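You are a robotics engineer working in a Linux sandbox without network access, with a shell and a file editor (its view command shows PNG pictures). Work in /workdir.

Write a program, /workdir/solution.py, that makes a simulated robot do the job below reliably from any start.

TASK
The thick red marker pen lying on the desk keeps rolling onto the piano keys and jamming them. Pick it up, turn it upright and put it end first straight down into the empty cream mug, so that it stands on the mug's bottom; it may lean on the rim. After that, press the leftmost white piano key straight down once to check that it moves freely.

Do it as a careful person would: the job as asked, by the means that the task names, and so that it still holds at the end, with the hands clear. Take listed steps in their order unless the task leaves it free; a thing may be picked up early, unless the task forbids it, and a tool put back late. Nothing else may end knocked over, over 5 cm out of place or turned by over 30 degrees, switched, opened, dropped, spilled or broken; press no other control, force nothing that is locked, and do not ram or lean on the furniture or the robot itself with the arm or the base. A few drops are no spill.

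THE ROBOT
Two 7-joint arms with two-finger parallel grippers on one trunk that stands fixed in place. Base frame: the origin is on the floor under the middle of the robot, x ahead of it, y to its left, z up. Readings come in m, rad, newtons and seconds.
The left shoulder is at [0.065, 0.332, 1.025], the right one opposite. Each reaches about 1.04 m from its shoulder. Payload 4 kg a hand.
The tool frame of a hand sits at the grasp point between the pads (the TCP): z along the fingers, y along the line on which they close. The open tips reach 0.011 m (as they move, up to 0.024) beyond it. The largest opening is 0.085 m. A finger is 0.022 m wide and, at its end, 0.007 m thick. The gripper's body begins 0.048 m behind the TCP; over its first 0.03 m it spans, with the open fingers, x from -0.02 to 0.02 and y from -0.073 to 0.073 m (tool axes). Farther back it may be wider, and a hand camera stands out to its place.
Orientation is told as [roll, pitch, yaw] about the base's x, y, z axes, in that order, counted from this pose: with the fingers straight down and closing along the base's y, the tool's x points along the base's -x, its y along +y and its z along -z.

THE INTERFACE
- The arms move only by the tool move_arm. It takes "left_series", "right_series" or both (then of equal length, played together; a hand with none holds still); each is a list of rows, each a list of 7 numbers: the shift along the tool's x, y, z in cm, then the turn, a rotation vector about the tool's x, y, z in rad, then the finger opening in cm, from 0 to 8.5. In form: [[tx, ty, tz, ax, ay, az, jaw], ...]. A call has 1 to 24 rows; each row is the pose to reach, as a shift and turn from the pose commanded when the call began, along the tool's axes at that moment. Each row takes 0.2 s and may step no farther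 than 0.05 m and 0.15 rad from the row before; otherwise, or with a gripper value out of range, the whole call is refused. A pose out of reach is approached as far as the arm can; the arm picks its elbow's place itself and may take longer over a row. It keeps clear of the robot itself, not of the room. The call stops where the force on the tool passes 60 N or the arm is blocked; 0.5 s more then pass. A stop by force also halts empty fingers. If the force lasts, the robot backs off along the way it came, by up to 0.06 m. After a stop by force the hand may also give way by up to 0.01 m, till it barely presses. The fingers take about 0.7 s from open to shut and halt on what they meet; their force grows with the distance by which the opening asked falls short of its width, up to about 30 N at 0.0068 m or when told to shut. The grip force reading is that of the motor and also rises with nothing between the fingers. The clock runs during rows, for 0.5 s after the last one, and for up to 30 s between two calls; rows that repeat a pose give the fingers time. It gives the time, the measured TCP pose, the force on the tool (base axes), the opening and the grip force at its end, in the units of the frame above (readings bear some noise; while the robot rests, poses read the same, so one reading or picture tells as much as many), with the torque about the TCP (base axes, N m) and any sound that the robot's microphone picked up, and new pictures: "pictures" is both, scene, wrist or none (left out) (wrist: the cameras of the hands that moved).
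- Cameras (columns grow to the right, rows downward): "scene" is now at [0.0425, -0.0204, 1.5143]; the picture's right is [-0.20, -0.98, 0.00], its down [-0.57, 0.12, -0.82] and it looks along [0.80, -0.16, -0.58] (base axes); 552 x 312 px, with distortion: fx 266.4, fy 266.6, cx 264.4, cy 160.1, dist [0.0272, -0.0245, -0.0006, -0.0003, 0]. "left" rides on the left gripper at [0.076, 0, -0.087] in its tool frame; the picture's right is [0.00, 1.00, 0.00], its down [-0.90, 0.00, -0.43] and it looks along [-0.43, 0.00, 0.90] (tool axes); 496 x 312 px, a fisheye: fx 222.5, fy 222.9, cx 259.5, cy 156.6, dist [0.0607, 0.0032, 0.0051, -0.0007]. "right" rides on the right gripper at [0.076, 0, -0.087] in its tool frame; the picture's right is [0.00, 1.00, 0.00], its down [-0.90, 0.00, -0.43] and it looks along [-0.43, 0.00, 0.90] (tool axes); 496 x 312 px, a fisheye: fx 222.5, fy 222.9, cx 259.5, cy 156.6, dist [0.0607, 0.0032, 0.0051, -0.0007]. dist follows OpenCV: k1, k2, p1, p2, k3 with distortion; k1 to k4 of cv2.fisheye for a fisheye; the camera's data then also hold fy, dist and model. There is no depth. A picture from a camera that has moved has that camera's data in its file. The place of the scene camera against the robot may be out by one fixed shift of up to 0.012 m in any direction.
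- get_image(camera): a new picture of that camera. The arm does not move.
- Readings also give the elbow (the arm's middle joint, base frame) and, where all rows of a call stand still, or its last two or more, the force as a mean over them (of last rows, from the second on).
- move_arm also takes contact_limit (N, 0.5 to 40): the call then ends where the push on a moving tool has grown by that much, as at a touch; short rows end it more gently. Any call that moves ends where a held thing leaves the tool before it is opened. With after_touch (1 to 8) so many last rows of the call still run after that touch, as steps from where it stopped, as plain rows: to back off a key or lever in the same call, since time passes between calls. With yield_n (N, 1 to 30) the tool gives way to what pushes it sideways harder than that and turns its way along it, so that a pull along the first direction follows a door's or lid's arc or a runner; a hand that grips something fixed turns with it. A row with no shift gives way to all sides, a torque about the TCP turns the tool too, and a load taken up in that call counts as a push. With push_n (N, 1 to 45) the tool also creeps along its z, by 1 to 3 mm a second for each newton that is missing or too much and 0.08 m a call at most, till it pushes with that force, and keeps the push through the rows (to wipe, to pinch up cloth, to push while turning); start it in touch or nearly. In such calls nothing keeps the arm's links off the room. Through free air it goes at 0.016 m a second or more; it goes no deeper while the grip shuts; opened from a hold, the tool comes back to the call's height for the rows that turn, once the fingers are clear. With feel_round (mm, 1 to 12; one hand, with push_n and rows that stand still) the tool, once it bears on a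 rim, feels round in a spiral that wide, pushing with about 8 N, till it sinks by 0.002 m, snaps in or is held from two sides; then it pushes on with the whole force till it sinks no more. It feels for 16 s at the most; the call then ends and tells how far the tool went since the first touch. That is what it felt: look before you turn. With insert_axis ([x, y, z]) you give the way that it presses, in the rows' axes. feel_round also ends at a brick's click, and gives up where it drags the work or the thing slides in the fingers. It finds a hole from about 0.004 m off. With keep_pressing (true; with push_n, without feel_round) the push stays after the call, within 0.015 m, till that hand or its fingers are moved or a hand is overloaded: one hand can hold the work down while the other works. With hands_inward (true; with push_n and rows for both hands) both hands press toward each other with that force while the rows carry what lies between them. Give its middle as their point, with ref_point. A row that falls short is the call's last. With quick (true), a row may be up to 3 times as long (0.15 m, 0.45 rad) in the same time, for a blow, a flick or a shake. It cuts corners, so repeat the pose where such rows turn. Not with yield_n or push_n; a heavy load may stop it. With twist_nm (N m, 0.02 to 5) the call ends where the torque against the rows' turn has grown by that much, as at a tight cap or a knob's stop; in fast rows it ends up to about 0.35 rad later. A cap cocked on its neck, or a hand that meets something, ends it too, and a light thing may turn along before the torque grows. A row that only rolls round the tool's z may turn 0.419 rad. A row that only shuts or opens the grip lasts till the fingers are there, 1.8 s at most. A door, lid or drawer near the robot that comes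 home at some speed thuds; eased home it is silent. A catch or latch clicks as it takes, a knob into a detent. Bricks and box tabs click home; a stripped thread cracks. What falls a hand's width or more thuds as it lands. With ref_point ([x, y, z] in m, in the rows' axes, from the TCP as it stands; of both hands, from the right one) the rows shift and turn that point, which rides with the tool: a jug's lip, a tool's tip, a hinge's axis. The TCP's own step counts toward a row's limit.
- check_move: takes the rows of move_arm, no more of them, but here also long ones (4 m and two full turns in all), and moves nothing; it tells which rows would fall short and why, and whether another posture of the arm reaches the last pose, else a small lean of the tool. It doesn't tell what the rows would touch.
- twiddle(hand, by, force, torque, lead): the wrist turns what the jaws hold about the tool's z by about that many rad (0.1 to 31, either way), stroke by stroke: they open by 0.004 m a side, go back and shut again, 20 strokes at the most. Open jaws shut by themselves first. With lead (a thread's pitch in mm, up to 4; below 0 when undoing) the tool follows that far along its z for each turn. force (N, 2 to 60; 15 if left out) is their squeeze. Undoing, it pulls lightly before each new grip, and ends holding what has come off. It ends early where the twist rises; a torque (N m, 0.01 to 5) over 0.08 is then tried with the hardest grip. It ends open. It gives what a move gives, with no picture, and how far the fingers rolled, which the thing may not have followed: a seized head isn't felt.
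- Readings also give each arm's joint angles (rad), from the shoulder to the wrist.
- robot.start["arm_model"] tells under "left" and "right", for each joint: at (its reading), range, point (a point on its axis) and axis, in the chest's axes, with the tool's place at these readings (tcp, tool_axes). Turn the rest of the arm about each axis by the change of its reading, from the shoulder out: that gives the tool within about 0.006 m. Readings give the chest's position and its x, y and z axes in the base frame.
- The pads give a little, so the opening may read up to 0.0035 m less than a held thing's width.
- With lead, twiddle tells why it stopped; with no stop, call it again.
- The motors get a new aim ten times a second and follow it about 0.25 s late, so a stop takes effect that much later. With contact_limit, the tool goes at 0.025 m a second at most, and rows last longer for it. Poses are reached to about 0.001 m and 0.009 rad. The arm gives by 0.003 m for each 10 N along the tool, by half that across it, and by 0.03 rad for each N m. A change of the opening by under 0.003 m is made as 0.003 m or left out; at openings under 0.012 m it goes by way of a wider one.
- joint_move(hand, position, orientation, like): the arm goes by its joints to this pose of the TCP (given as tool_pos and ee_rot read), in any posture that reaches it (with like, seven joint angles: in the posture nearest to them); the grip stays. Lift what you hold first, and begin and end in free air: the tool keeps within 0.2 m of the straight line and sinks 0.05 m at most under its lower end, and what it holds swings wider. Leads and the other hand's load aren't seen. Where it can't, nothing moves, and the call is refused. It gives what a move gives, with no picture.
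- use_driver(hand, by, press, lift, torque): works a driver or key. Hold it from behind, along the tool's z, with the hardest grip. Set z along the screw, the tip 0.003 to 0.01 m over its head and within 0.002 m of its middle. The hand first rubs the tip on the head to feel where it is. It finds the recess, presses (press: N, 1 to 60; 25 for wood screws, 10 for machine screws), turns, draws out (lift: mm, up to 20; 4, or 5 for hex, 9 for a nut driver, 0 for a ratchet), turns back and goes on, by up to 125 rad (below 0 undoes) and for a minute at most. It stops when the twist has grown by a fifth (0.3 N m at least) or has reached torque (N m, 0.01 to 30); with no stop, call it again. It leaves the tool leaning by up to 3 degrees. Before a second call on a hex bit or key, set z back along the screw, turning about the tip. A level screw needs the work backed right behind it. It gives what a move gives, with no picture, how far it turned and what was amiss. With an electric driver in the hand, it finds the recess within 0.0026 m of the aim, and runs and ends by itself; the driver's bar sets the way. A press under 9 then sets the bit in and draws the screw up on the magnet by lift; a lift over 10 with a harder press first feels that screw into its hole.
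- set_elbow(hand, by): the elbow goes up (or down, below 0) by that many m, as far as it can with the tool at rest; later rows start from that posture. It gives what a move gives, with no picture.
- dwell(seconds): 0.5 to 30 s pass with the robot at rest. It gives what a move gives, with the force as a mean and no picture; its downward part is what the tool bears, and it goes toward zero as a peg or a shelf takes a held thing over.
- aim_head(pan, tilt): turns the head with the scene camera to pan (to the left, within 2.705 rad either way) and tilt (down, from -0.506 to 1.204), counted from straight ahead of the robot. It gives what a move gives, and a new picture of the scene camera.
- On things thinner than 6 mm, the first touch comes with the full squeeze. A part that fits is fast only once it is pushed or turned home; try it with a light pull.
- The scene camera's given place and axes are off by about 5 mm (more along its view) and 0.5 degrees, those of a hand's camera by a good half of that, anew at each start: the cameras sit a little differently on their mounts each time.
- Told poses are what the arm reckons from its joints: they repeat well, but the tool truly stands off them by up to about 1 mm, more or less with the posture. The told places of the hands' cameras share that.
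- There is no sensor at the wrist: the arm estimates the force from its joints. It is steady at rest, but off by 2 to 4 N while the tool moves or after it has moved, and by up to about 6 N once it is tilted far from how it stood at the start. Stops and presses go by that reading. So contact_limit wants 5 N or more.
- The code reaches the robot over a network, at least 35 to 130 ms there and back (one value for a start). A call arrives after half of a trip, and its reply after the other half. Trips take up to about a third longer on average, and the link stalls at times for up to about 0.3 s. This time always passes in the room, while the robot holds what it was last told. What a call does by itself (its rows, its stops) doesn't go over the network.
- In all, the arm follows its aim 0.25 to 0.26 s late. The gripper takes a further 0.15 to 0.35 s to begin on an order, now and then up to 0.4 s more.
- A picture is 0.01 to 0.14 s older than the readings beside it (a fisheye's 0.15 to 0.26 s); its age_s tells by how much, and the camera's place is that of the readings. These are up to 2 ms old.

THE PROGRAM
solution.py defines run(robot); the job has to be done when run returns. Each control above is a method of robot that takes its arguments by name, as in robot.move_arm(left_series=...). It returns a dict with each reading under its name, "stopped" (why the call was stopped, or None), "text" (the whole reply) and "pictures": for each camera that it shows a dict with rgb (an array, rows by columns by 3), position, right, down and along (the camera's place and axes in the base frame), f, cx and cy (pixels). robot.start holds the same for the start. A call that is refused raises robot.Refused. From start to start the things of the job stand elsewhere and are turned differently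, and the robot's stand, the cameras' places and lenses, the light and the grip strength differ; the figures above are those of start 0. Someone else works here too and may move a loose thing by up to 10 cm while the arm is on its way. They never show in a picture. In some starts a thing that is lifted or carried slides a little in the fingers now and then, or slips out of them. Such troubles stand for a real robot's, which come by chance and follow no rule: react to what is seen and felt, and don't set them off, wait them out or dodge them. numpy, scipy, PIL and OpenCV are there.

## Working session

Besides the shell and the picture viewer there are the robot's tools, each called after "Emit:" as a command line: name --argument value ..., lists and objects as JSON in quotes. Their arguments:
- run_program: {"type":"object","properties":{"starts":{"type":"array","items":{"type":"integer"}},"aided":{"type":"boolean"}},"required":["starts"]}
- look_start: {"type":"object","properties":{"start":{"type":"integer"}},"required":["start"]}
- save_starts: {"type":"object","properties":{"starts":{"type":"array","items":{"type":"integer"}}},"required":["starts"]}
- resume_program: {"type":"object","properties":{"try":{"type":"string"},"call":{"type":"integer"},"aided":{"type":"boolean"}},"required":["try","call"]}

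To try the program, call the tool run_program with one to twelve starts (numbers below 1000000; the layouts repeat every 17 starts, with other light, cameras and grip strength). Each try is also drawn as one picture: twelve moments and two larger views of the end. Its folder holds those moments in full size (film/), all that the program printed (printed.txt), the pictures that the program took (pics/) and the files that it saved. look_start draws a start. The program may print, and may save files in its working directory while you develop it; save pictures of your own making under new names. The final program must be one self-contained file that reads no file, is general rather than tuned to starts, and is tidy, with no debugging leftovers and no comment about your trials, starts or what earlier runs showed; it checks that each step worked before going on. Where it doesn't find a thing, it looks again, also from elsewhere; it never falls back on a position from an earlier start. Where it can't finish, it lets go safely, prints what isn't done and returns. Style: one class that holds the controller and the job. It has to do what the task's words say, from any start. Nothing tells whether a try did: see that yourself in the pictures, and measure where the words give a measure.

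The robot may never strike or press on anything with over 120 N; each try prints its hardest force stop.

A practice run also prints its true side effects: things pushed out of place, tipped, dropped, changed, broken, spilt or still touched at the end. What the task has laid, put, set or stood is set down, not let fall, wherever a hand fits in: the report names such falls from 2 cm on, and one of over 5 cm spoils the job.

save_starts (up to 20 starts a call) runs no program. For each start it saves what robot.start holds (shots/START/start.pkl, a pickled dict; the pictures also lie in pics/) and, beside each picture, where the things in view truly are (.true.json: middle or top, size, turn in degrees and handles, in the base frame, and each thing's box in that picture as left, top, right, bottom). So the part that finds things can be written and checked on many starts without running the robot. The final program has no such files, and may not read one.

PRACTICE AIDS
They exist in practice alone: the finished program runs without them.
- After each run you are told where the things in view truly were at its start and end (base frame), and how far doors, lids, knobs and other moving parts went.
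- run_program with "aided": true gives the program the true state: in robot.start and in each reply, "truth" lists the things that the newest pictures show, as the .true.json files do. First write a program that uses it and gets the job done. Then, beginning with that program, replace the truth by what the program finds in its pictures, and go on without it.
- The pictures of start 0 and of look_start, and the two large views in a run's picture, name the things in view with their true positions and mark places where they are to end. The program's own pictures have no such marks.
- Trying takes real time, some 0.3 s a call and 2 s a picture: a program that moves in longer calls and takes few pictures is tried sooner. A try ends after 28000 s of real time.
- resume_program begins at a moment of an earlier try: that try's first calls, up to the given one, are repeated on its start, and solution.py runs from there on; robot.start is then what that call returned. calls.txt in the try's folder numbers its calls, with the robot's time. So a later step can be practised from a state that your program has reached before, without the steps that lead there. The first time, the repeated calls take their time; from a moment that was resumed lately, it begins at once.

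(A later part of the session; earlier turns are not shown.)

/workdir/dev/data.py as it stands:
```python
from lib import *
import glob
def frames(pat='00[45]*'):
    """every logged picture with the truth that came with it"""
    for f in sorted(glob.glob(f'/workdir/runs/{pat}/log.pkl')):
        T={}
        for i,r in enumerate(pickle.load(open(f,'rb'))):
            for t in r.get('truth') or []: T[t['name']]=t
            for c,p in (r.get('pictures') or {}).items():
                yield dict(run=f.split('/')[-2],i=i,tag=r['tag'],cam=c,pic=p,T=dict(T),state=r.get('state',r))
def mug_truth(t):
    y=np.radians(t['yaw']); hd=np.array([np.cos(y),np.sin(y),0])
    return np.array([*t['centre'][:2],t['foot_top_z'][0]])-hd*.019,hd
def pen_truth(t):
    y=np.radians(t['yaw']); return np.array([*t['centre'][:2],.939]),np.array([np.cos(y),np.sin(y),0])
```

View /workdir/pics/z.png

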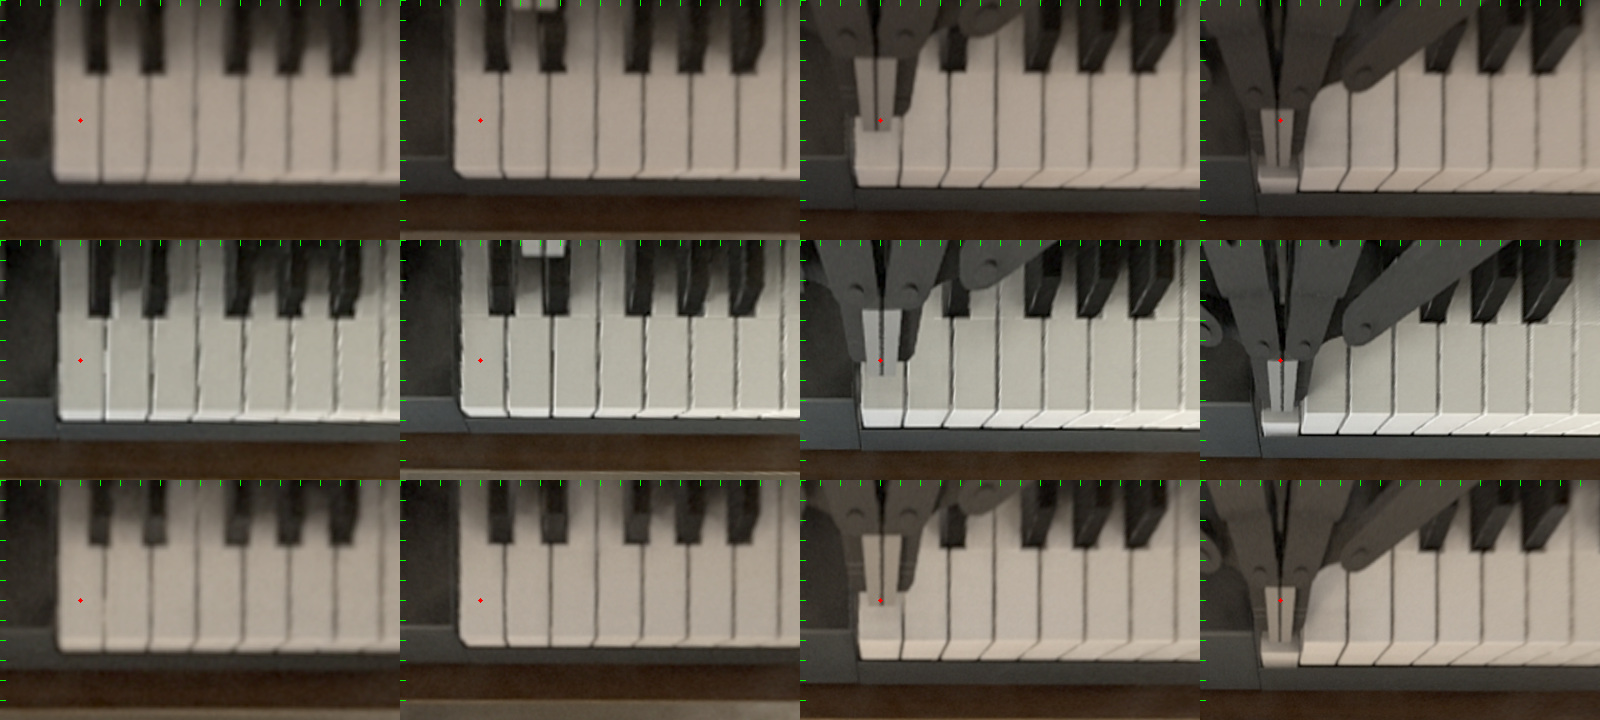

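View /workdir/pics/z2.png

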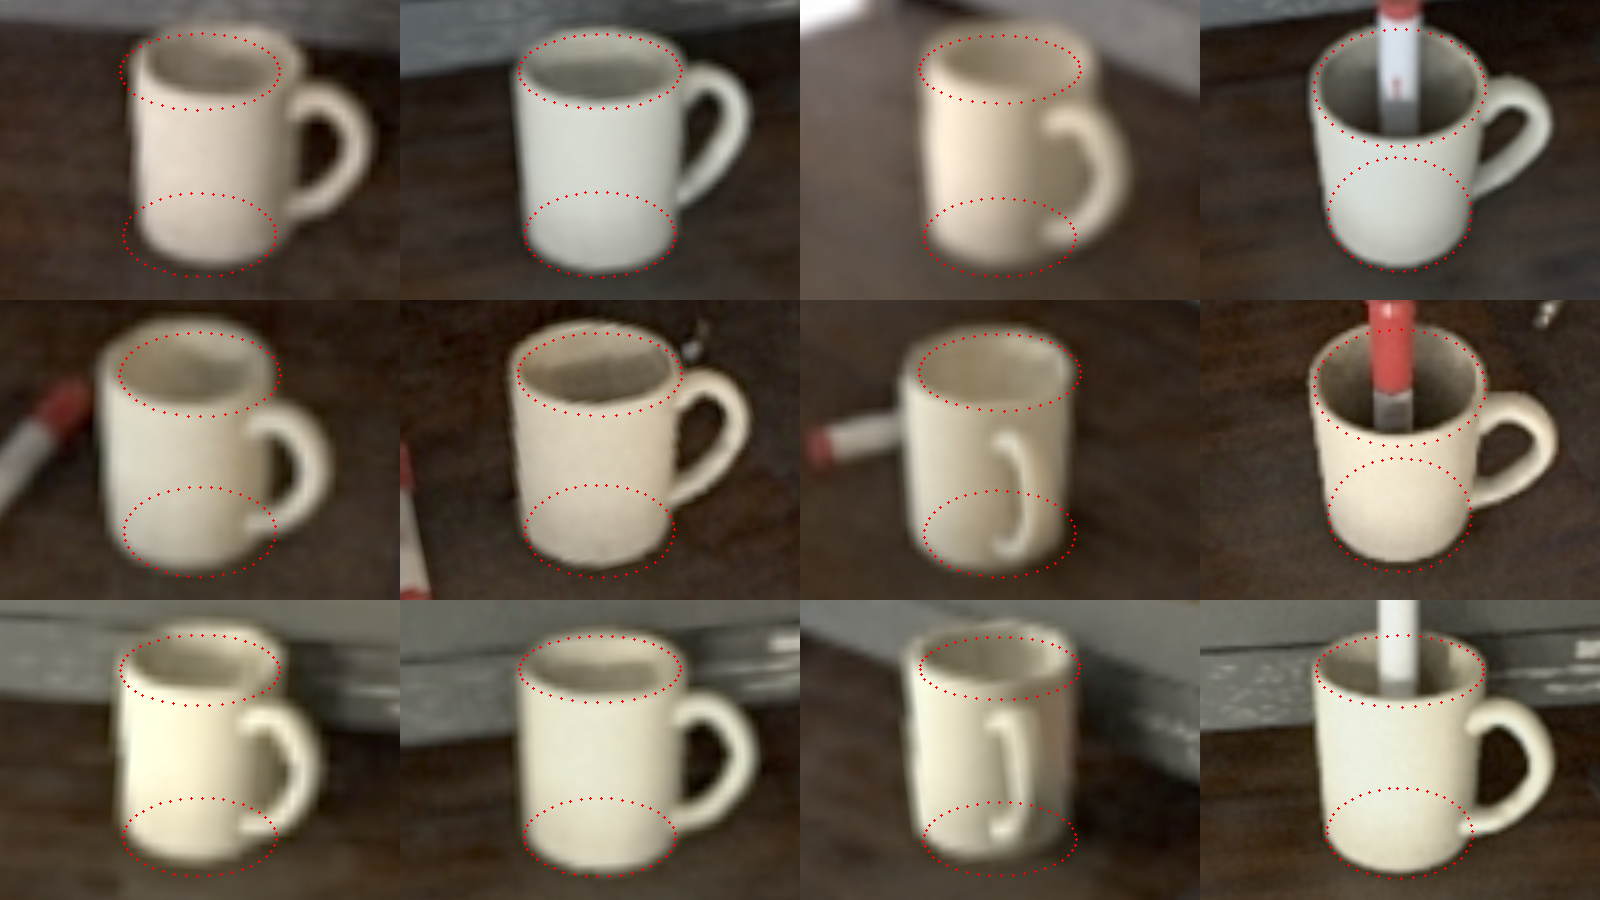

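```bash
cd /workdir; cat > dev/final.py <<'E'
"""Stand the red marker pen in the cream mug, then press the leftmost white piano key once.

The left hand takes the pen near one end, turns it upright low over the desk and lowers it into
the mug until it feels the bottom. The right hand's camera watches, then that hand presses the key.
Things are found by fitting models of their shape and colour to the pictures. Lengths are in m.
"""
import itertools

import cv2
import numpy as np
from scipy.ndimage import map_coordinates
from scipy.optimize import least_squares
from scipy.spatial.transform import Rotation

UP = np.array([0.0, 0.0, 1.0])
FLAT = np.array([1.0, 1.0, 0.0])
FINGERS_DOWN = np.diag([-1.0, 1.0, -1.0])
CAMERAS = ("left", "scene", "right")

WRIST_TO_TCP = 0.31
ARM_REACH = 0.725
PAD_HALF_WIDTH = 0.011
JAW_OPEN, JAW_AROUND_PEN = 0.085, 0.042

# Along the pen from its middle toward the cap: a red tail, a white barrel, the red cap.
PEN_END, PEN_RADIUS = 0.0675, 0.009
BARREL_FROM, BARREL_TO = -0.0605, 0.0175
GRASP_FROM_END = 0.03

MUG_RADIUS, MUG_HEIGHT, MUG_FLOOR = 0.04, 0.096, 0.0065
HANDLE_ARC = np.array([[0.06, 0.083], [0.07, 0.068], [0.071, 0.048], [0.059, 0.028]])

# From the front left corner of a keyboard that begins with a C.
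KEY_PITCH, KEY_FREE_LENGTH = 0.0235, 0.048
BLACK_KEYS = np.array([0.0208, 0.0488, 0.0908, 0.1168, 0.1438])

DESK_HEIGHTS = (0.8, 0.9, 1.0)
PEN_MATCH, MUG_MATCH, KEYS_MATCH = 0.45, 0.5, 0.4


class Setback(Exception):
    """A step did not work; its message says what was seen or felt."""


def unit(v):
    v = np.asarray(v, float)
    return v / (np.linalg.norm(v, axis=-1, keepdims=True) + 1e-12)


def norm(v):
    return np.linalg.norm(v, axis=-1)


def dot(a, b):
    return (a * b).sum(-1, keepdims=True)


def heading(yaw):
    return np.stack([np.cos(yaw), np.sin(yaw), np.zeros_like(yaw)], -1)


def turn(vector):
    return Rotation.from_rotvec(vector).as_matrix()


def rotvec(matrix):
    return Rotation.from_matrix(matrix).as_rotvec()


def tool_axes(z, x_hint):
    z = unit(z)
    x = unit(x_hint - z * (x_hint @ z))
    return np.column_stack([x, np.cross(z, x), z])


def tip_reach(opening):
    """How far the fingertips, which swing on links, stand beyond the TCP."""
    return np.sqrt(0.0575 ** 2 - (opening / 2 - 0.0055) ** 2) - 0.033


def grid(*values):
    return np.stack(np.meshgrid(*values, indexing="ij"), -1).reshape(-1, len(values))


def climb(score, start, steps, halvings=4):
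    """Pattern search for the top of a score that takes many parameter rows at once."""
    moves = np.array(list(itertools.product((0, -1, 1), repeat=len(start)))) * steps
    best = np.array(start, float)
    for _ in range(60):
        values = score(best + moves)
        pick = int(values.argmax())
        best = best + moves[pick]
        if pick == 0:
            moves, halvings = moves / 2, halvings - 1
            if halvings < 0:
                break
    return best, float(values[pick])


def prepare(picture):
    """Add layers of redness and paleness; differences in them do not depend on the exposure."""
    smooth = cv2.GaussianBlur(np.asarray(picture["rgb"], np.float32), (0, 0), 0.6)
    r, g, b = np.moveaxis(np.log(smooth + 8), -1, 0)
    return dict(picture, eye=np.array(picture["position"], float),
                axes=np.array([picture["right"], picture["down"], picture["along"]], float),
                red=np.minimum(r - 2 * g + b, r - b), pale=(g + b) / 2)


def project(view, points):
    x, y, z = np.moveaxis((points - view["eye"]) @ view["axes"].T, -1, 0)
    k = view["dist"]
    if view["model"] == "fisheye":
        r = np.hypot(x, y) + 1e-9
        angle = np.arctan2(r, z)
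        gain = angle * np.polyval([k[3], k[2], k[1], k[0], 1], angle ** 2) / r
        u, v = x * gain, y * gain
    else:
        x, y = x / np.maximum(z, 1e-3), y / np.maximum(z, 1e-3)
        r2 = np.minimum(x * x + y * y, 2.0)
        gain = np.polyval([k[4], k[1], k[0], 1], r2)
        u = x * gain + 2 * k[2] * x * y + k[3] * (r2 + 2 * x * x)
        v = y * gain + 2 * k[3] * x * y + k[2] * (r2 + 2 * y * y)
    return view["f"] * u + view["cx"], view["fy"] * v + view["cy"]


def rays(view, pixels):
    lens = np.array([[view["f"], 0, view["cx"]], [0, view["fy"], view["cy"]], [0, 0, 1.0]])
    undistort = cv2.fisheye.undistortPoints if view["model"] == "fisheye" else cv2.undistortPoints
    flat = undistort(np.asarray(pixels, float).reshape(-1, 1, 2), lens, np.array(view["dist"], float))
    return unit(np.column_stack([flat.reshape(-1, 2), np.ones(len(flat))]) @ view["axes"])


def sample(view, layer, points):
    u, v = project(view, points)
    return map_coordinates(view[layer], [v, u], order=1, mode="nearest")


def contrast(view, layer, inside, outside, full):
    """By how much a layer is higher inside than outside, from -0.5 to nearly 1 at `full`."""
    step = sample(view, layer, inside) - sample(view, layer, outside)
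    return np.maximum(np.tanh(step / full), -0.5)


def slide_to_height(view, points, z):
    """Move points along their lines of sight to a height."""
    sight = points - view["eye"]
    return view["eye"] + sight * ((z - view["eye"][2]) / sight[..., 2])[..., None]


def pen_match(view, middle, axis):
    """How well pens with these middles and axes (toward the cap) explain the picture."""
    def stations(along, radius=PEN_RADIUS):
        centre = middle[:, None] + axis[:, None] * np.asarray(along)[:, None]
        sight = unit(view["eye"] - centre)
        side = unit(np.cross(axis[:, None], sight))
        blur = np.maximum(0.0015, 1.2 * norm(view["eye"] - centre)[..., None] / view["f"])
        return centre, radius * np.cross(side, axis[:, None]), side, np.cross(sight, side), sight, blur

    def flanks(layer, along, full):
        centre, front, side, _, _, blur = stations(along)
        inner = np.maximum(1 - blur / PEN_RADIUS, 0.2)
        surface = centre + front * np.sqrt(1 - inner ** 2)
        left, right = (contrast(view, layer, surface + way * side * inner * PEN_RADIUS,
                                centre + way * side * (PEN_RADIUS + 1.3 * blur), full).mean(1)
                       for way in (1, -1))
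        return (left + right + np.minimum(left, right)) / 3

    def border(layer, along, way, full, is_end=False):
        centre, front, _, ahead, sight, blur = stations([along])
        if is_end:
            front = -0.85 * front * np.sign(dot(sight, axis[:, None]) * along)
        step = way * blur * ahead
        return contrast(view, layer, centre + front + step, centre + front - step, full)[:, 0]

    cap = flanks("red", np.linspace(BARREL_TO + 0.004, PEN_END - 0.006, 7), 0.5)
    barrel = flanks("pale", np.linspace(BARREL_FROM + 0.004, BARREL_TO - 0.004, 10), 0.8)
    borders = (border("red", BARREL_TO, 1, 0.6) + border("pale", BARREL_TO, -1, 0.9)
               + border("pale", BARREL_FROM, 1, 0.9) + border("red", PEN_END, -1, 0.6, True)
               + border("red", -PEN_END, 1, 0.6, True)) / 5
    return (cap + barrel + np.minimum(cap, barrel) + 1.5 * borders) / 4.5


def mug_match(view, feet, margin):
    """How well the pale outline of mugs standing at these places explains the picture."""
    toward = unit((view["eye"] - feet) * FLAT)[:, None]
    side = np.cross(UP, toward)
    angle = np.linspace(-1.3, 1.3, 9)[:, None]
    near = toward * np.cos(angle) + side * np.sin(angle)
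    wall = np.linspace(0.015, MUG_HEIGHT - 0.005, 7)[:, None] * UP
    parts = ((near * (MUG_RADIUS - 0.003) + 0.002 * UP, near - UP),
             (-near * MUG_RADIUS + MUG_HEIGHT * UP, UP - near),
             (side * MUG_RADIUS + wall, side), (wall - side * MUG_RADIUS, -side))
    edges = []
    for offset, outward in parts:
        edge = feet[:, None] + offset
        sight = unit(view["eye"] - edge)
        step = margin * unit(outward - sight * dot(outward, sight))
        edges.append(contrast(view, "pale", edge - step, edge + step, 0.9).mean(1))
    body = sample(view, "pale", feet[:, None] + toward * MUG_RADIUS + wall[:5])
    return np.mean(edges, 0) - 0.5 * body.std(1)


def key_points(corners, yaws, back, right):
    """A mesh of points on the keys, `back` from their fronts and `right` of their left end."""
    away = heading(yaws)[:, None]
    mesh = grid(back, right)
    return corners[:, None] + away * mesh[:, :1] + np.cross(away, UP) * mesh[:, 1:]


def band_match(view, corners, yaws):
    """How well a long white band with its front left corner here explains the picture."""
    def step(inside, outside):
        return contrast(view, "pale", key_points(corners, yaws, *inside),
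                        key_points(corners, yaws, *outside), 0.9).mean(1)

    length = np.linspace(0.012, 0.25, 11)
    front = step(([0.004, 0.035], length), ([-0.015, -0.025], length))
    end = step(([0.01, 0.035], [0.004, 0.012, 0.035]), ([0.01, 0.035], [-0.004, -0.012, -0.035]))
    black = step(([0.035], BLACK_KEYS), ([0.065], BLACK_KEYS))
    return (front + end + black + 2 * np.minimum(front, end)) / 5


def keys_match(view, corners, yaws):
    """How well the single keys, with their gaps and the black keys, explain a close picture."""
    def step(inside, outside, full):
        return contrast(view, "pale", key_points(corners, yaws, *inside),
                        key_points(corners, yaws, *outside), full).mean(1)

    back = np.linspace(0.006, 0.04, 4)
    gaps = KEY_PITCH * np.arange(1, 8)
    lines = sum(step((back, gaps + way), (back, gaps), 0.25) for way in (-0.004, 0.004)) / 2
    end = step((back, [0.002]), (back, [-0.001]), 0.9)
    black = sum(step(([KEY_FREE_LENGTH - gap], BLACK_KEYS), ([KEY_FREE_LENGTH + gap], BLACK_KEYS), 1.2)
                for gap in (0.0015, 0.005)) / 2
    return (lines + end + black) / 3


def fit_lying_pen(view, desk):
    """The best match of a pen lying at about the desk's height: (match, middle, axis)."""
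    _, _, stats, centroids = cv2.connectedComponentsWithStats((view["red"] > 0.3).astype(np.uint8))
    areas = stats[1:, cv2.CC_STAT_AREA]
    blobs = [i + 1 for i in np.argsort(-areas)[:10] if areas[i] >= 4]
    level = desk + PEN_RADIUS

    def poses(rows):
        flat = np.column_stack([rows[:, :2], np.full(len(rows), level)])
        return slide_to_height(view, flat, level + rows[:, 3]), heading(rows[:, 2])

    def score(rows):
        return pen_match(view, *poses(rows)) - 20 * rows[:, 3] ** 2

    best, found = (0.0, None, None), []
    for ray in rays(view, centroids[blobs]) if blobs else []:
        if ray[2] < -0.15:
            cap = slide_to_height(view, view["eye"] + ray, level)
            yaw, back = grid(np.radians(np.arange(0, 360, 4.0)), [0.035, 0.043, 0.051]).T
            rows = np.column_stack([(cap - heading(yaw) * back[:, None])[:, :2], yaw, 0 * yaw])
            values = score(rows)
            found.append((values.max(), rows[values.argmax()]))
    for _, row in sorted(found, key=lambda item: -item[0])[:3]:
        row, match = climb(score, row, [0.003, 0.003, 0.04, 0.004])
        if match > best[0]:
            best = (match, *(part[0] for part in poses(row[None])))
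    return best


def fit_mug(view, heights):
    """The best match of a mug standing at one of these heights: (match, middle of its foot)."""
    best = (0.0, None)
    for z in heights:
        feet = grid(np.arange(0.35, 1.2, 0.012), np.arange(-0.4, 0.6, 0.012), [z])
        values = mug_match(view, feet, 0.009)
        for _ in range(3):
            seed = feet[values.argmax()]
            values[norm(feet - seed) < 0.06] = -1
            margin = max(0.003, 1.5 * norm(seed - view["eye"]) / view["f"])
            foot, match = climb(lambda rows: mug_match(view, np.insert(rows, 2, z, 1), margin),
                                seed[:2], [0.005, 0.005])
            if match > best[0]:
                best = (match, np.append(foot, z))
    return best


def fit_handle(sightings):
    """The direction in which the mug's handle looks pale from every side."""
    ways = heading(np.radians(np.arange(0, 360, 6.0)))
    arcs = ways[:, None] * HANDLE_ARC[:, :1] + UP * HANDLE_ARC[:, 1:]
    votes = np.zeros(len(ways))
    for view, foot in sightings:
        pale = sample(view, "pale", foot + arcs)
        dark, body = np.percentile(pale, 15), sample(view, "pale", foot + UP * 0.05 + 0 * ways[:1])
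        votes += np.clip((pale - dark) / np.maximum(0.7 * (body - dark), 0.2), 0, 1).mean(1)
    return ways[votes.argmax()]


def fit_band(view, z):
    """The best match of the row of white keys at a height: (match, front left corner, yaw)."""
    def score(rows):
        return band_match(view, np.insert(rows[:, :2], 2, z, 1), rows[:, 2])

    rows = grid(np.arange(0.25, 0.8, 0.012), np.arange(-0.45, 0.3, 0.008), [-0.2, -0.1, 0, 0.1, 0.2])
    row, match = climb(score, rows[score(rows).argmax()], [0.005, 0.004, 0.04])
    return match, np.append(row[:2], z), row[2]


def fit_keys(view, corner, yaw, height_range):
    """Refine the keys' corner in a close picture; their pitch tells the height."""
    def corners(rows):
        return slide_to_height(view, corner + np.insert(rows[:, :2], 2, 0, 1), corner[2] + rows[:, 3])

    def score(rows):
        return keys_match(view, corners(rows), yaw + rows[:, 2])

    rows = grid(np.arange(-0.008, 0.0121, 0.004), np.arange(-0.005, 0.0051, 0.001), [-0.03, 0, 0.03],
                np.arange(-height_range, height_range + 0.001, 0.003))
    row, match = climb(score, rows[score(rows).argmax()], [0.002, 0.0006, 0.015, 0.002])
    return match, corners(row[None])[0], yaw + row[2]


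def fit_held_pen(view, tcp, axes, cap_way):
    """The pen between the pads: (match, its middle, the way to its free end), in tool axes."""
    def poses(rows):
        slide, depth, pitch = rows.T
        free = np.column_stack([-np.cos(pitch), 0 * pitch, np.sin(pitch)])
        return UP * depth[:, None] + free * slide[:, None], free

    def score(rows):
        middle, free = poses(rows)
        return pen_match(view, tcp + middle @ axes.T, cap_way * free @ axes.T)

    rows = grid(np.arange(0.01, 0.07, 0.004), np.arange(0.004, 0.033, 0.004), np.arange(-0.3, 1.3, 0.04))
    fits = [climb(score, rows[i], [0.002, 0.002, 0.02]) for i in np.argsort(-score(rows))[:4]]
    row, match = max(fits, key=lambda fit: fit[1])
    return (match, *(part[0] for part in poses(row[None])))


def seam_offset(view, tcp, axes):
    """How far sideways the camera shows the seam of the shut pads, which truly is at the TCP."""
    offsets = np.arange(-0.005, 0.0051, 0.0001)
    line = grid([PAD_HALF_WIDTH], offsets, np.linspace(-0.008, 0.018, 12)).reshape(len(offsets), -1, 3)
    seam = tcp + line @ axes.T
    match = np.minimum(*(contrast(view, "pale", seam + way * axes[:, 1], seam, 1.0).mean(1)
                         for way in (-0.0025, 0.0025)))
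    return offsets[match.argmax()] if match.max() > 0.08 else 0.0


def meet(lines):
    """The point nearest to lines of sight (eye, point), and its largest distance from one."""
    across = [np.eye(3) - np.outer(unit(p - eye), unit(p - eye)) for eye, p in lines]
    weights = [1 / norm(p - eye) ** 2 for eye, p in lines]
    point = np.linalg.solve(sum(w * a for w, a in zip(weights, across)),
                            sum(w * a @ eye for w, a, (eye, _) in zip(weights, across, lines)))
    return point, max(norm(a @ (point - eye)) for a, (eye, _) in zip(across, lines))
E
cd dev; cat > t_vis.py <<'E'
from data import *
import final as F, time, sys, collections
np.set_printoptions(precision=1,suppress=True,linewidth=200)
what=sys.argv[1]; pat=sys.argv[2] if len(sys.argv)>2 else '00[45]*'
S=collections.defaultdict(list)
for f in frames(pat):
    if 'marker pen' not in f['T']: continue
    v=F.prepare(f['pic']); T=f['T']; key=(f['tag'],f['cam']); id=f"{f['run']}:{f['i']}"
    if what=='pen' and f['tag'] in('survey','pre','near','at','start'):
        c,u=pen_truth(T['marker pen']); m,p,a=F.fit_lying_pen(v,.93)
        if p is None: S[key].append((id,0,[999]*5)); continue
        n=np.cross([0,0,1],u); S[key].append((id,m,[1e3*(p-c)@u,1e3*(p-c)@n,1e3*(p-c)[2],np.degrees(np.arctan2(a@n,a@u)),0]))
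    if what=='mug' and f['tag'] in('survey','pre','lift2','carried','hover','bottom','in','out','start'):
        c,hd=mug_truth(T['mug']); m,p=F.fit_mug(v,[.93])
        S[key].append((id,m,[*(1e3*(p-c)[:2]),0,0,0] if p is not None else [999]*5))
    if what=='held' and f['cam']=='left' and f['tag'] in('closed','lift','lift2','carried','hover'):
        st=f['state']; p=np.array(st['left_tool_pos']); R=F.Rotation.from_euler('xyz',st['left_ee_rot']).as_matrix()@F.FINGERS_DOWN
        fits=[F.fit_held_pen(v,p,R,w) for w in(1,-1)]; m,mid,fr=max(fits,key=lambda a:a[0])
        c=R.T@(np.array(T['marker pen']['centre'])-p)
        want=R.T@([0,0,-1] if f['tag'] in('carried','hover') else F.unit(-R[:,0]*F.FLAT))
        S[key].append((id+(' empty' if st['left_grip_width']<.005 else ''),m,[1e3*(mid-c)@fr,1e3*(mid-c)@np.cross([0,1,0],fr),np.degrees(np.arcsin(fr[2])-np.arcsin(want[2])),min(a[0] for a in fits)*10,0]))
for k,L in S.items():
    m=np.array([a[1] for a in L]); e=np.array([a[2] for a in L]); ok=np.abs(e[:,:3]).max(1)<25
    if ok.any(): print(k,len(L),'good',ok.sum(),'match %.2f..%.2f med %.2f'%(m[ok].min(),m[ok].max(),np.median(m[ok])),'mean',e[ok].mean(0)[:4],'max',np.abs(e[ok]).max(0)[:4],'| wrong: max match %.2f'%(m[~ok].max() if (~ok).any() else 0))
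    else: print(k,len(L),'none good; max match %.2f'%m.max())
    if '-v' in sys.argv:
        for a,o in zip(L,ok):
            if (not o and a[1]>.35) or (o and a[1]<.5): print('      ',a[0],round(a[1],2),np.array(a[2]))
E
(time python t_vis.py pen) 2>&1 | grep -v '^$\|user\|sys' & (time python t_vis.py held '00[45]*' -v) 2>&1 | grep -v '^$\|user\|sys' > /tmp/held.txt; wait; cat /tmp/held.txt; time python t_vis.py mug
```

```text
('start', 'scene') 9 good 7 match 0.70..0.77 med 0.72 mean [ 1.9 -2.1 15.1  0. ] max [19.5 22.  22.8  1.7] | wrong: max match 0.80
('start', 'right') 9 good 1 match 0.35..0.35 med 0.35 mean [  4.5 -21.1  17.3  -4.1] max [ 4.5 21.1 17.3  4.1] | wrong: max match 0.40
('start', 'left') 9 good 9 match 0.59..0.79 med 0.75 mean [ 0.1 -2.8  8.5 -0.3] max [18.5 23.  23.   2. ] | wrong: max match 0.00
('survey', 'scene') 18 good 11 match 0.65..0.81 med 0.76 mean [ 1.5  1.7 18.  -0.4] max [15.7 24.9 24.   3.7] | wrong: max match 0.78
('survey', 'left') 18 good 15 match 0.66..0.79 med 0.74 mean [ 0.4 -0.1 13.5  0.1] max [22.4 14.4 24.5  1.6] | wrong: max match 0.75
('survey', 'right') 18 good 6 match 0.61..0.77 med 0.72 mean [-3.5 -1.8 14.   0.7] max [12.6 18.6 18.   1.6] | wrong: max match 0.73
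('pre', 'left') 18 good 18 match 0.62..0.75 med 0.69 mean [ 1.8  1.9  2.6 -0.5] max [18.6  4.8 13.   1.7] | wrong: max match 0.00
('pre', 'scene') 18 good 12 match 0.67..0.80 med 0.75 mean [-0.9  4.2 17.  -0.5] max [24.1 24.  21.8  2.9] | wrong: max match 0.77
('near', 'left') 18 good 18 match 0.58..0.77 med 0.70 mean [ 1.9  0.8  0.9 -0.7] max [19.4 14.6 10.5  2.1] | wrong: max match 0.00
('at', 'left') 14 good 13 match 0.58..0.75 med 0.69 mean [ 3.4  1.7  0.9 -0.3] max [18.7  4.5  6.8  2. ] | wrong: max match 0.58
real	0m50.413s
('closed', 'left') 14 good 6 match 0.42..0.63 med 0.52 mean [-6.6  2.6 -0.2  3.4] max [20.3  6.2  3.   4.4] | wrong: max match 0.55
       004_start0:16 0.39 [31.3 37.  43.8  3.7  0. ]
       005_start1:42 0.38 [-35.7 -14.7   4.    2.2   0. ]
       005_start1:63 0.36 [-25.2 -12.1   2.8   2.4   0. ]
       005_start13:26 0.55 [11.4 35.3 41.4  4.3  0. ]
       005_start2:26 0.38 [31.9  2.5 25.4  2.3  0. ]
       005_start3:16 0.46 [20.2 39.6 44.3  4.   0. ]
       005_start4:26 0.42 [-14.2  -2.6   3.    1.9   0. ]
('lift', 'left') 14 good 5 match 0.38..0.56 med 0.53 mean [-3.1  4.6 -1.4  3.3] max [21.   8.4  2.5  5. ] | wrong: max match 0.54
       004_start0:18 0.41 [32.3 36.4 43.6  3.7  0. ]
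       005_start13:28 0.54 [10.2 35.9 41.4  3.9  0. ]
       005_start2:28 0.41 [30.3  2.5 25.3  2.3  0. ]
       005_start3:18 0.44 [28.7 39.  44.2  3.8  0. ]
       005_start4:28 0.38 [-10.7  -1.9   2.2   2.4   0. ]
       005_start6:28 0.53 [ 4.3 22.5 52.9  4.5  0. ]
('lift2', 'left') 14 good 3 match 0.30..0.67 med 0.57 mean [-5.6 -1.4 -0.4  2.5] max [24.3 12.1  1.7  3.3] | wrong: max match 0.52
       004_start0:20 0.43 [32.6 37.2 43.7  3.4  0. ]
       005_start1:88 0.3 [-24.3 -12.1   1.3   1.8   0. ]
       005_start13:30 0.52 [ 4.4 36.  41.2  3.8  0. ]
       005_start2:30 0.38 [29.3  3.1 25.   2.3  0. ]
       005_start3:20 0.4 [54.1 37.1 44.1  3.6  0. ]
       005_start4:30 0.49 [ 9.8 40.3 43.4  3.7  0. ]
       005_start6:30 0.49 [39.1 21.2 47.2  4.   0. ]
('carried', 'left') 10 good 7 match 0.52..0.62 med 0.59 mean [1.3 2.  2.1 3.6] max [18.7  5.3 17.1  4.6] | wrong: max match 0.59
       005_start1:93 0.59 [-10.1  14.6  38.2   3.8   0. ]
       005_start5:46 0.59 [-3.8 15.4 27.5  4.6  0. ]
('hover', 'left') 9 good 5 match 0.56..0.72 med 0.60 mean [4.3 2.9 2.8 4.3] max [15.1  5.8  8.1  5.3] | wrong: max match 0.62
       004_start0:29 0.57 [27.2  7.1  4.7  4.9  0. ]
       005_start1:97 0.51 [-14.8  14.9  39.6   4.4   0. ]
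       005_start2:39 0.53 [53.4 29.  73.1  3.   0. ]
       005_start5:50 0.62 [-22.6  12.3  29.5   4.9   0. ]
real	1m4.870s
('start', 'scene') 9 good 8 match 0.50..0.91 med 0.76 mean [5.6 0.  0.  0. ] max [15.3  8.2  0.   0. ] | wrong: max match 0.51
('start', 'right') 9 good 2 match 0.45..0.58 med 0.52 mean [-3.6 -3.   0.   0. ] max [6.2 3.2 0.  0. ] | wrong: max match 0.51
('start', 'left') 9 good 2 match 0.48..0.50 med 0.49 mean [-6.6  0.8  0.   0. ] max [13.5  6.6  0.   0. ] | wrong: max match 0.51
('survey', 'scene') 18 good 18 match 0.59..0.91 med 0.79 mean [6.2 0.7 0.  0. ] max [12.8  9.8  0.   0. ] | wrong: max match 0.00
('survey', 'left') 18 good 18 match 0.73..0.93 med 0.82 mean [ 5.2 -0.2  0.   0. ] max [11.2  6.3  0.   0. ] | wrong: max match 0.00
('survey', 'right') 18 good 18 match 0.47..0.88 med 0.72 mean [2.6 5.8 0.  0. ] max [ 9.3 14.2  0.   0. ] | wrong: max match 0.00
('pre', 'left') 18 good 12 match 0.41..0.69 med 0.57 mean [-2.6  2.3  0.   0. ] max [ 9.4 13.2  0.   0. ] | wrong: max match 0.38
('pre', 'scene') 18 good 13 match 0.48..0.82 med 0.78 mean [ 6.7 -1.8  0.   0. ] max [12.8  8.9  0.   0. ] | wrong: max match 0.42
('lift2', 'left') 14 good 13 match 0.40..0.88 med 0.67 mean [-2.8  0.7  0.   0. ] max [8.2 8.5 0.  0. ] | wrong: max match 0.29
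('lift2', 'scene') 14 good 11 match 0.42..0.82 med 0.68 mean [ 7.3 -0.1  0.   0. ] max [12.8 10.4  0.   0. ] | wrong: max match 0.43
('carried', 'left') 10 good 3 match 0.31..0.87 med 0.37 mean [ 1.6 -1.3  0.   0. ] max [6.1 5.3 0.  0. ] | wrong: max match 0.36
('carried', 'right') 10 good 10 match 0.56..0.86 med 0.73 mean [1.6 3.7 0.  0. ] max [ 7.1 10.1  0.   0. ] | wrong: max match 0.00
('carried', 'scene') 10 good 10 match 0.54..0.82 med 0.67 mean [ 5.8 -3.5  0.   0. ] max [10.   9.3  0.   0. ] | wrong: max match 0.00
('hover', 'left') 9 none good; max match 0.41
('hover', 'right') 9 good 9 match 0.56..0.83 med 0.70 mean [1.  3.4 0.  0. ] max [5.9 9.8 0.  0. ] | wrong: max match 0.00
('hover', 'scene') 9 good 9 match 0.60..0.88 med 0.75 mean [6.1 0.4 0.  0. ] max [12.5  9.5  0.   0. ] | wrong: max match 0.00
('in', 'right') 9 good 9 match 0.56..0.81 med 0.66 mean [0.8 2.3 0.  0. ] max [6.8 9.8 0.  0. ] | wrong: max match 0.00
('bottom', 'right') 9 good 8 match 0.50..0.71 med 0.58 mean [1.1 2.9 0.  0. ] max [ 6.1 10.1  0.   0. ] | wrong: max match 0.42
('out', 'right') 9 good 9 match 0.52..0.83 med 0.68 mean [0.7 3.6 0.  0. ] max [6.2 9.5 0.  0. ] | wrong: max match 0.00
('out', 'left') 9 good 9 match 0.74..0.86 med 0.77 mean [ 3.7 -0.1  0.   0. ] max [7.8 5.  0.  0. ] | wrong: max match 0.00
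('out', 'scene') 9 good 9 match 0.49..0.87 med 0.75 mean [ 6.3 -1.1  0.   0. ] max [11.9  9.5  0.   0. ] | wrong: max match 0.00
real	0m59.977s
user	0m54.168s
sys	0m5.336s
```

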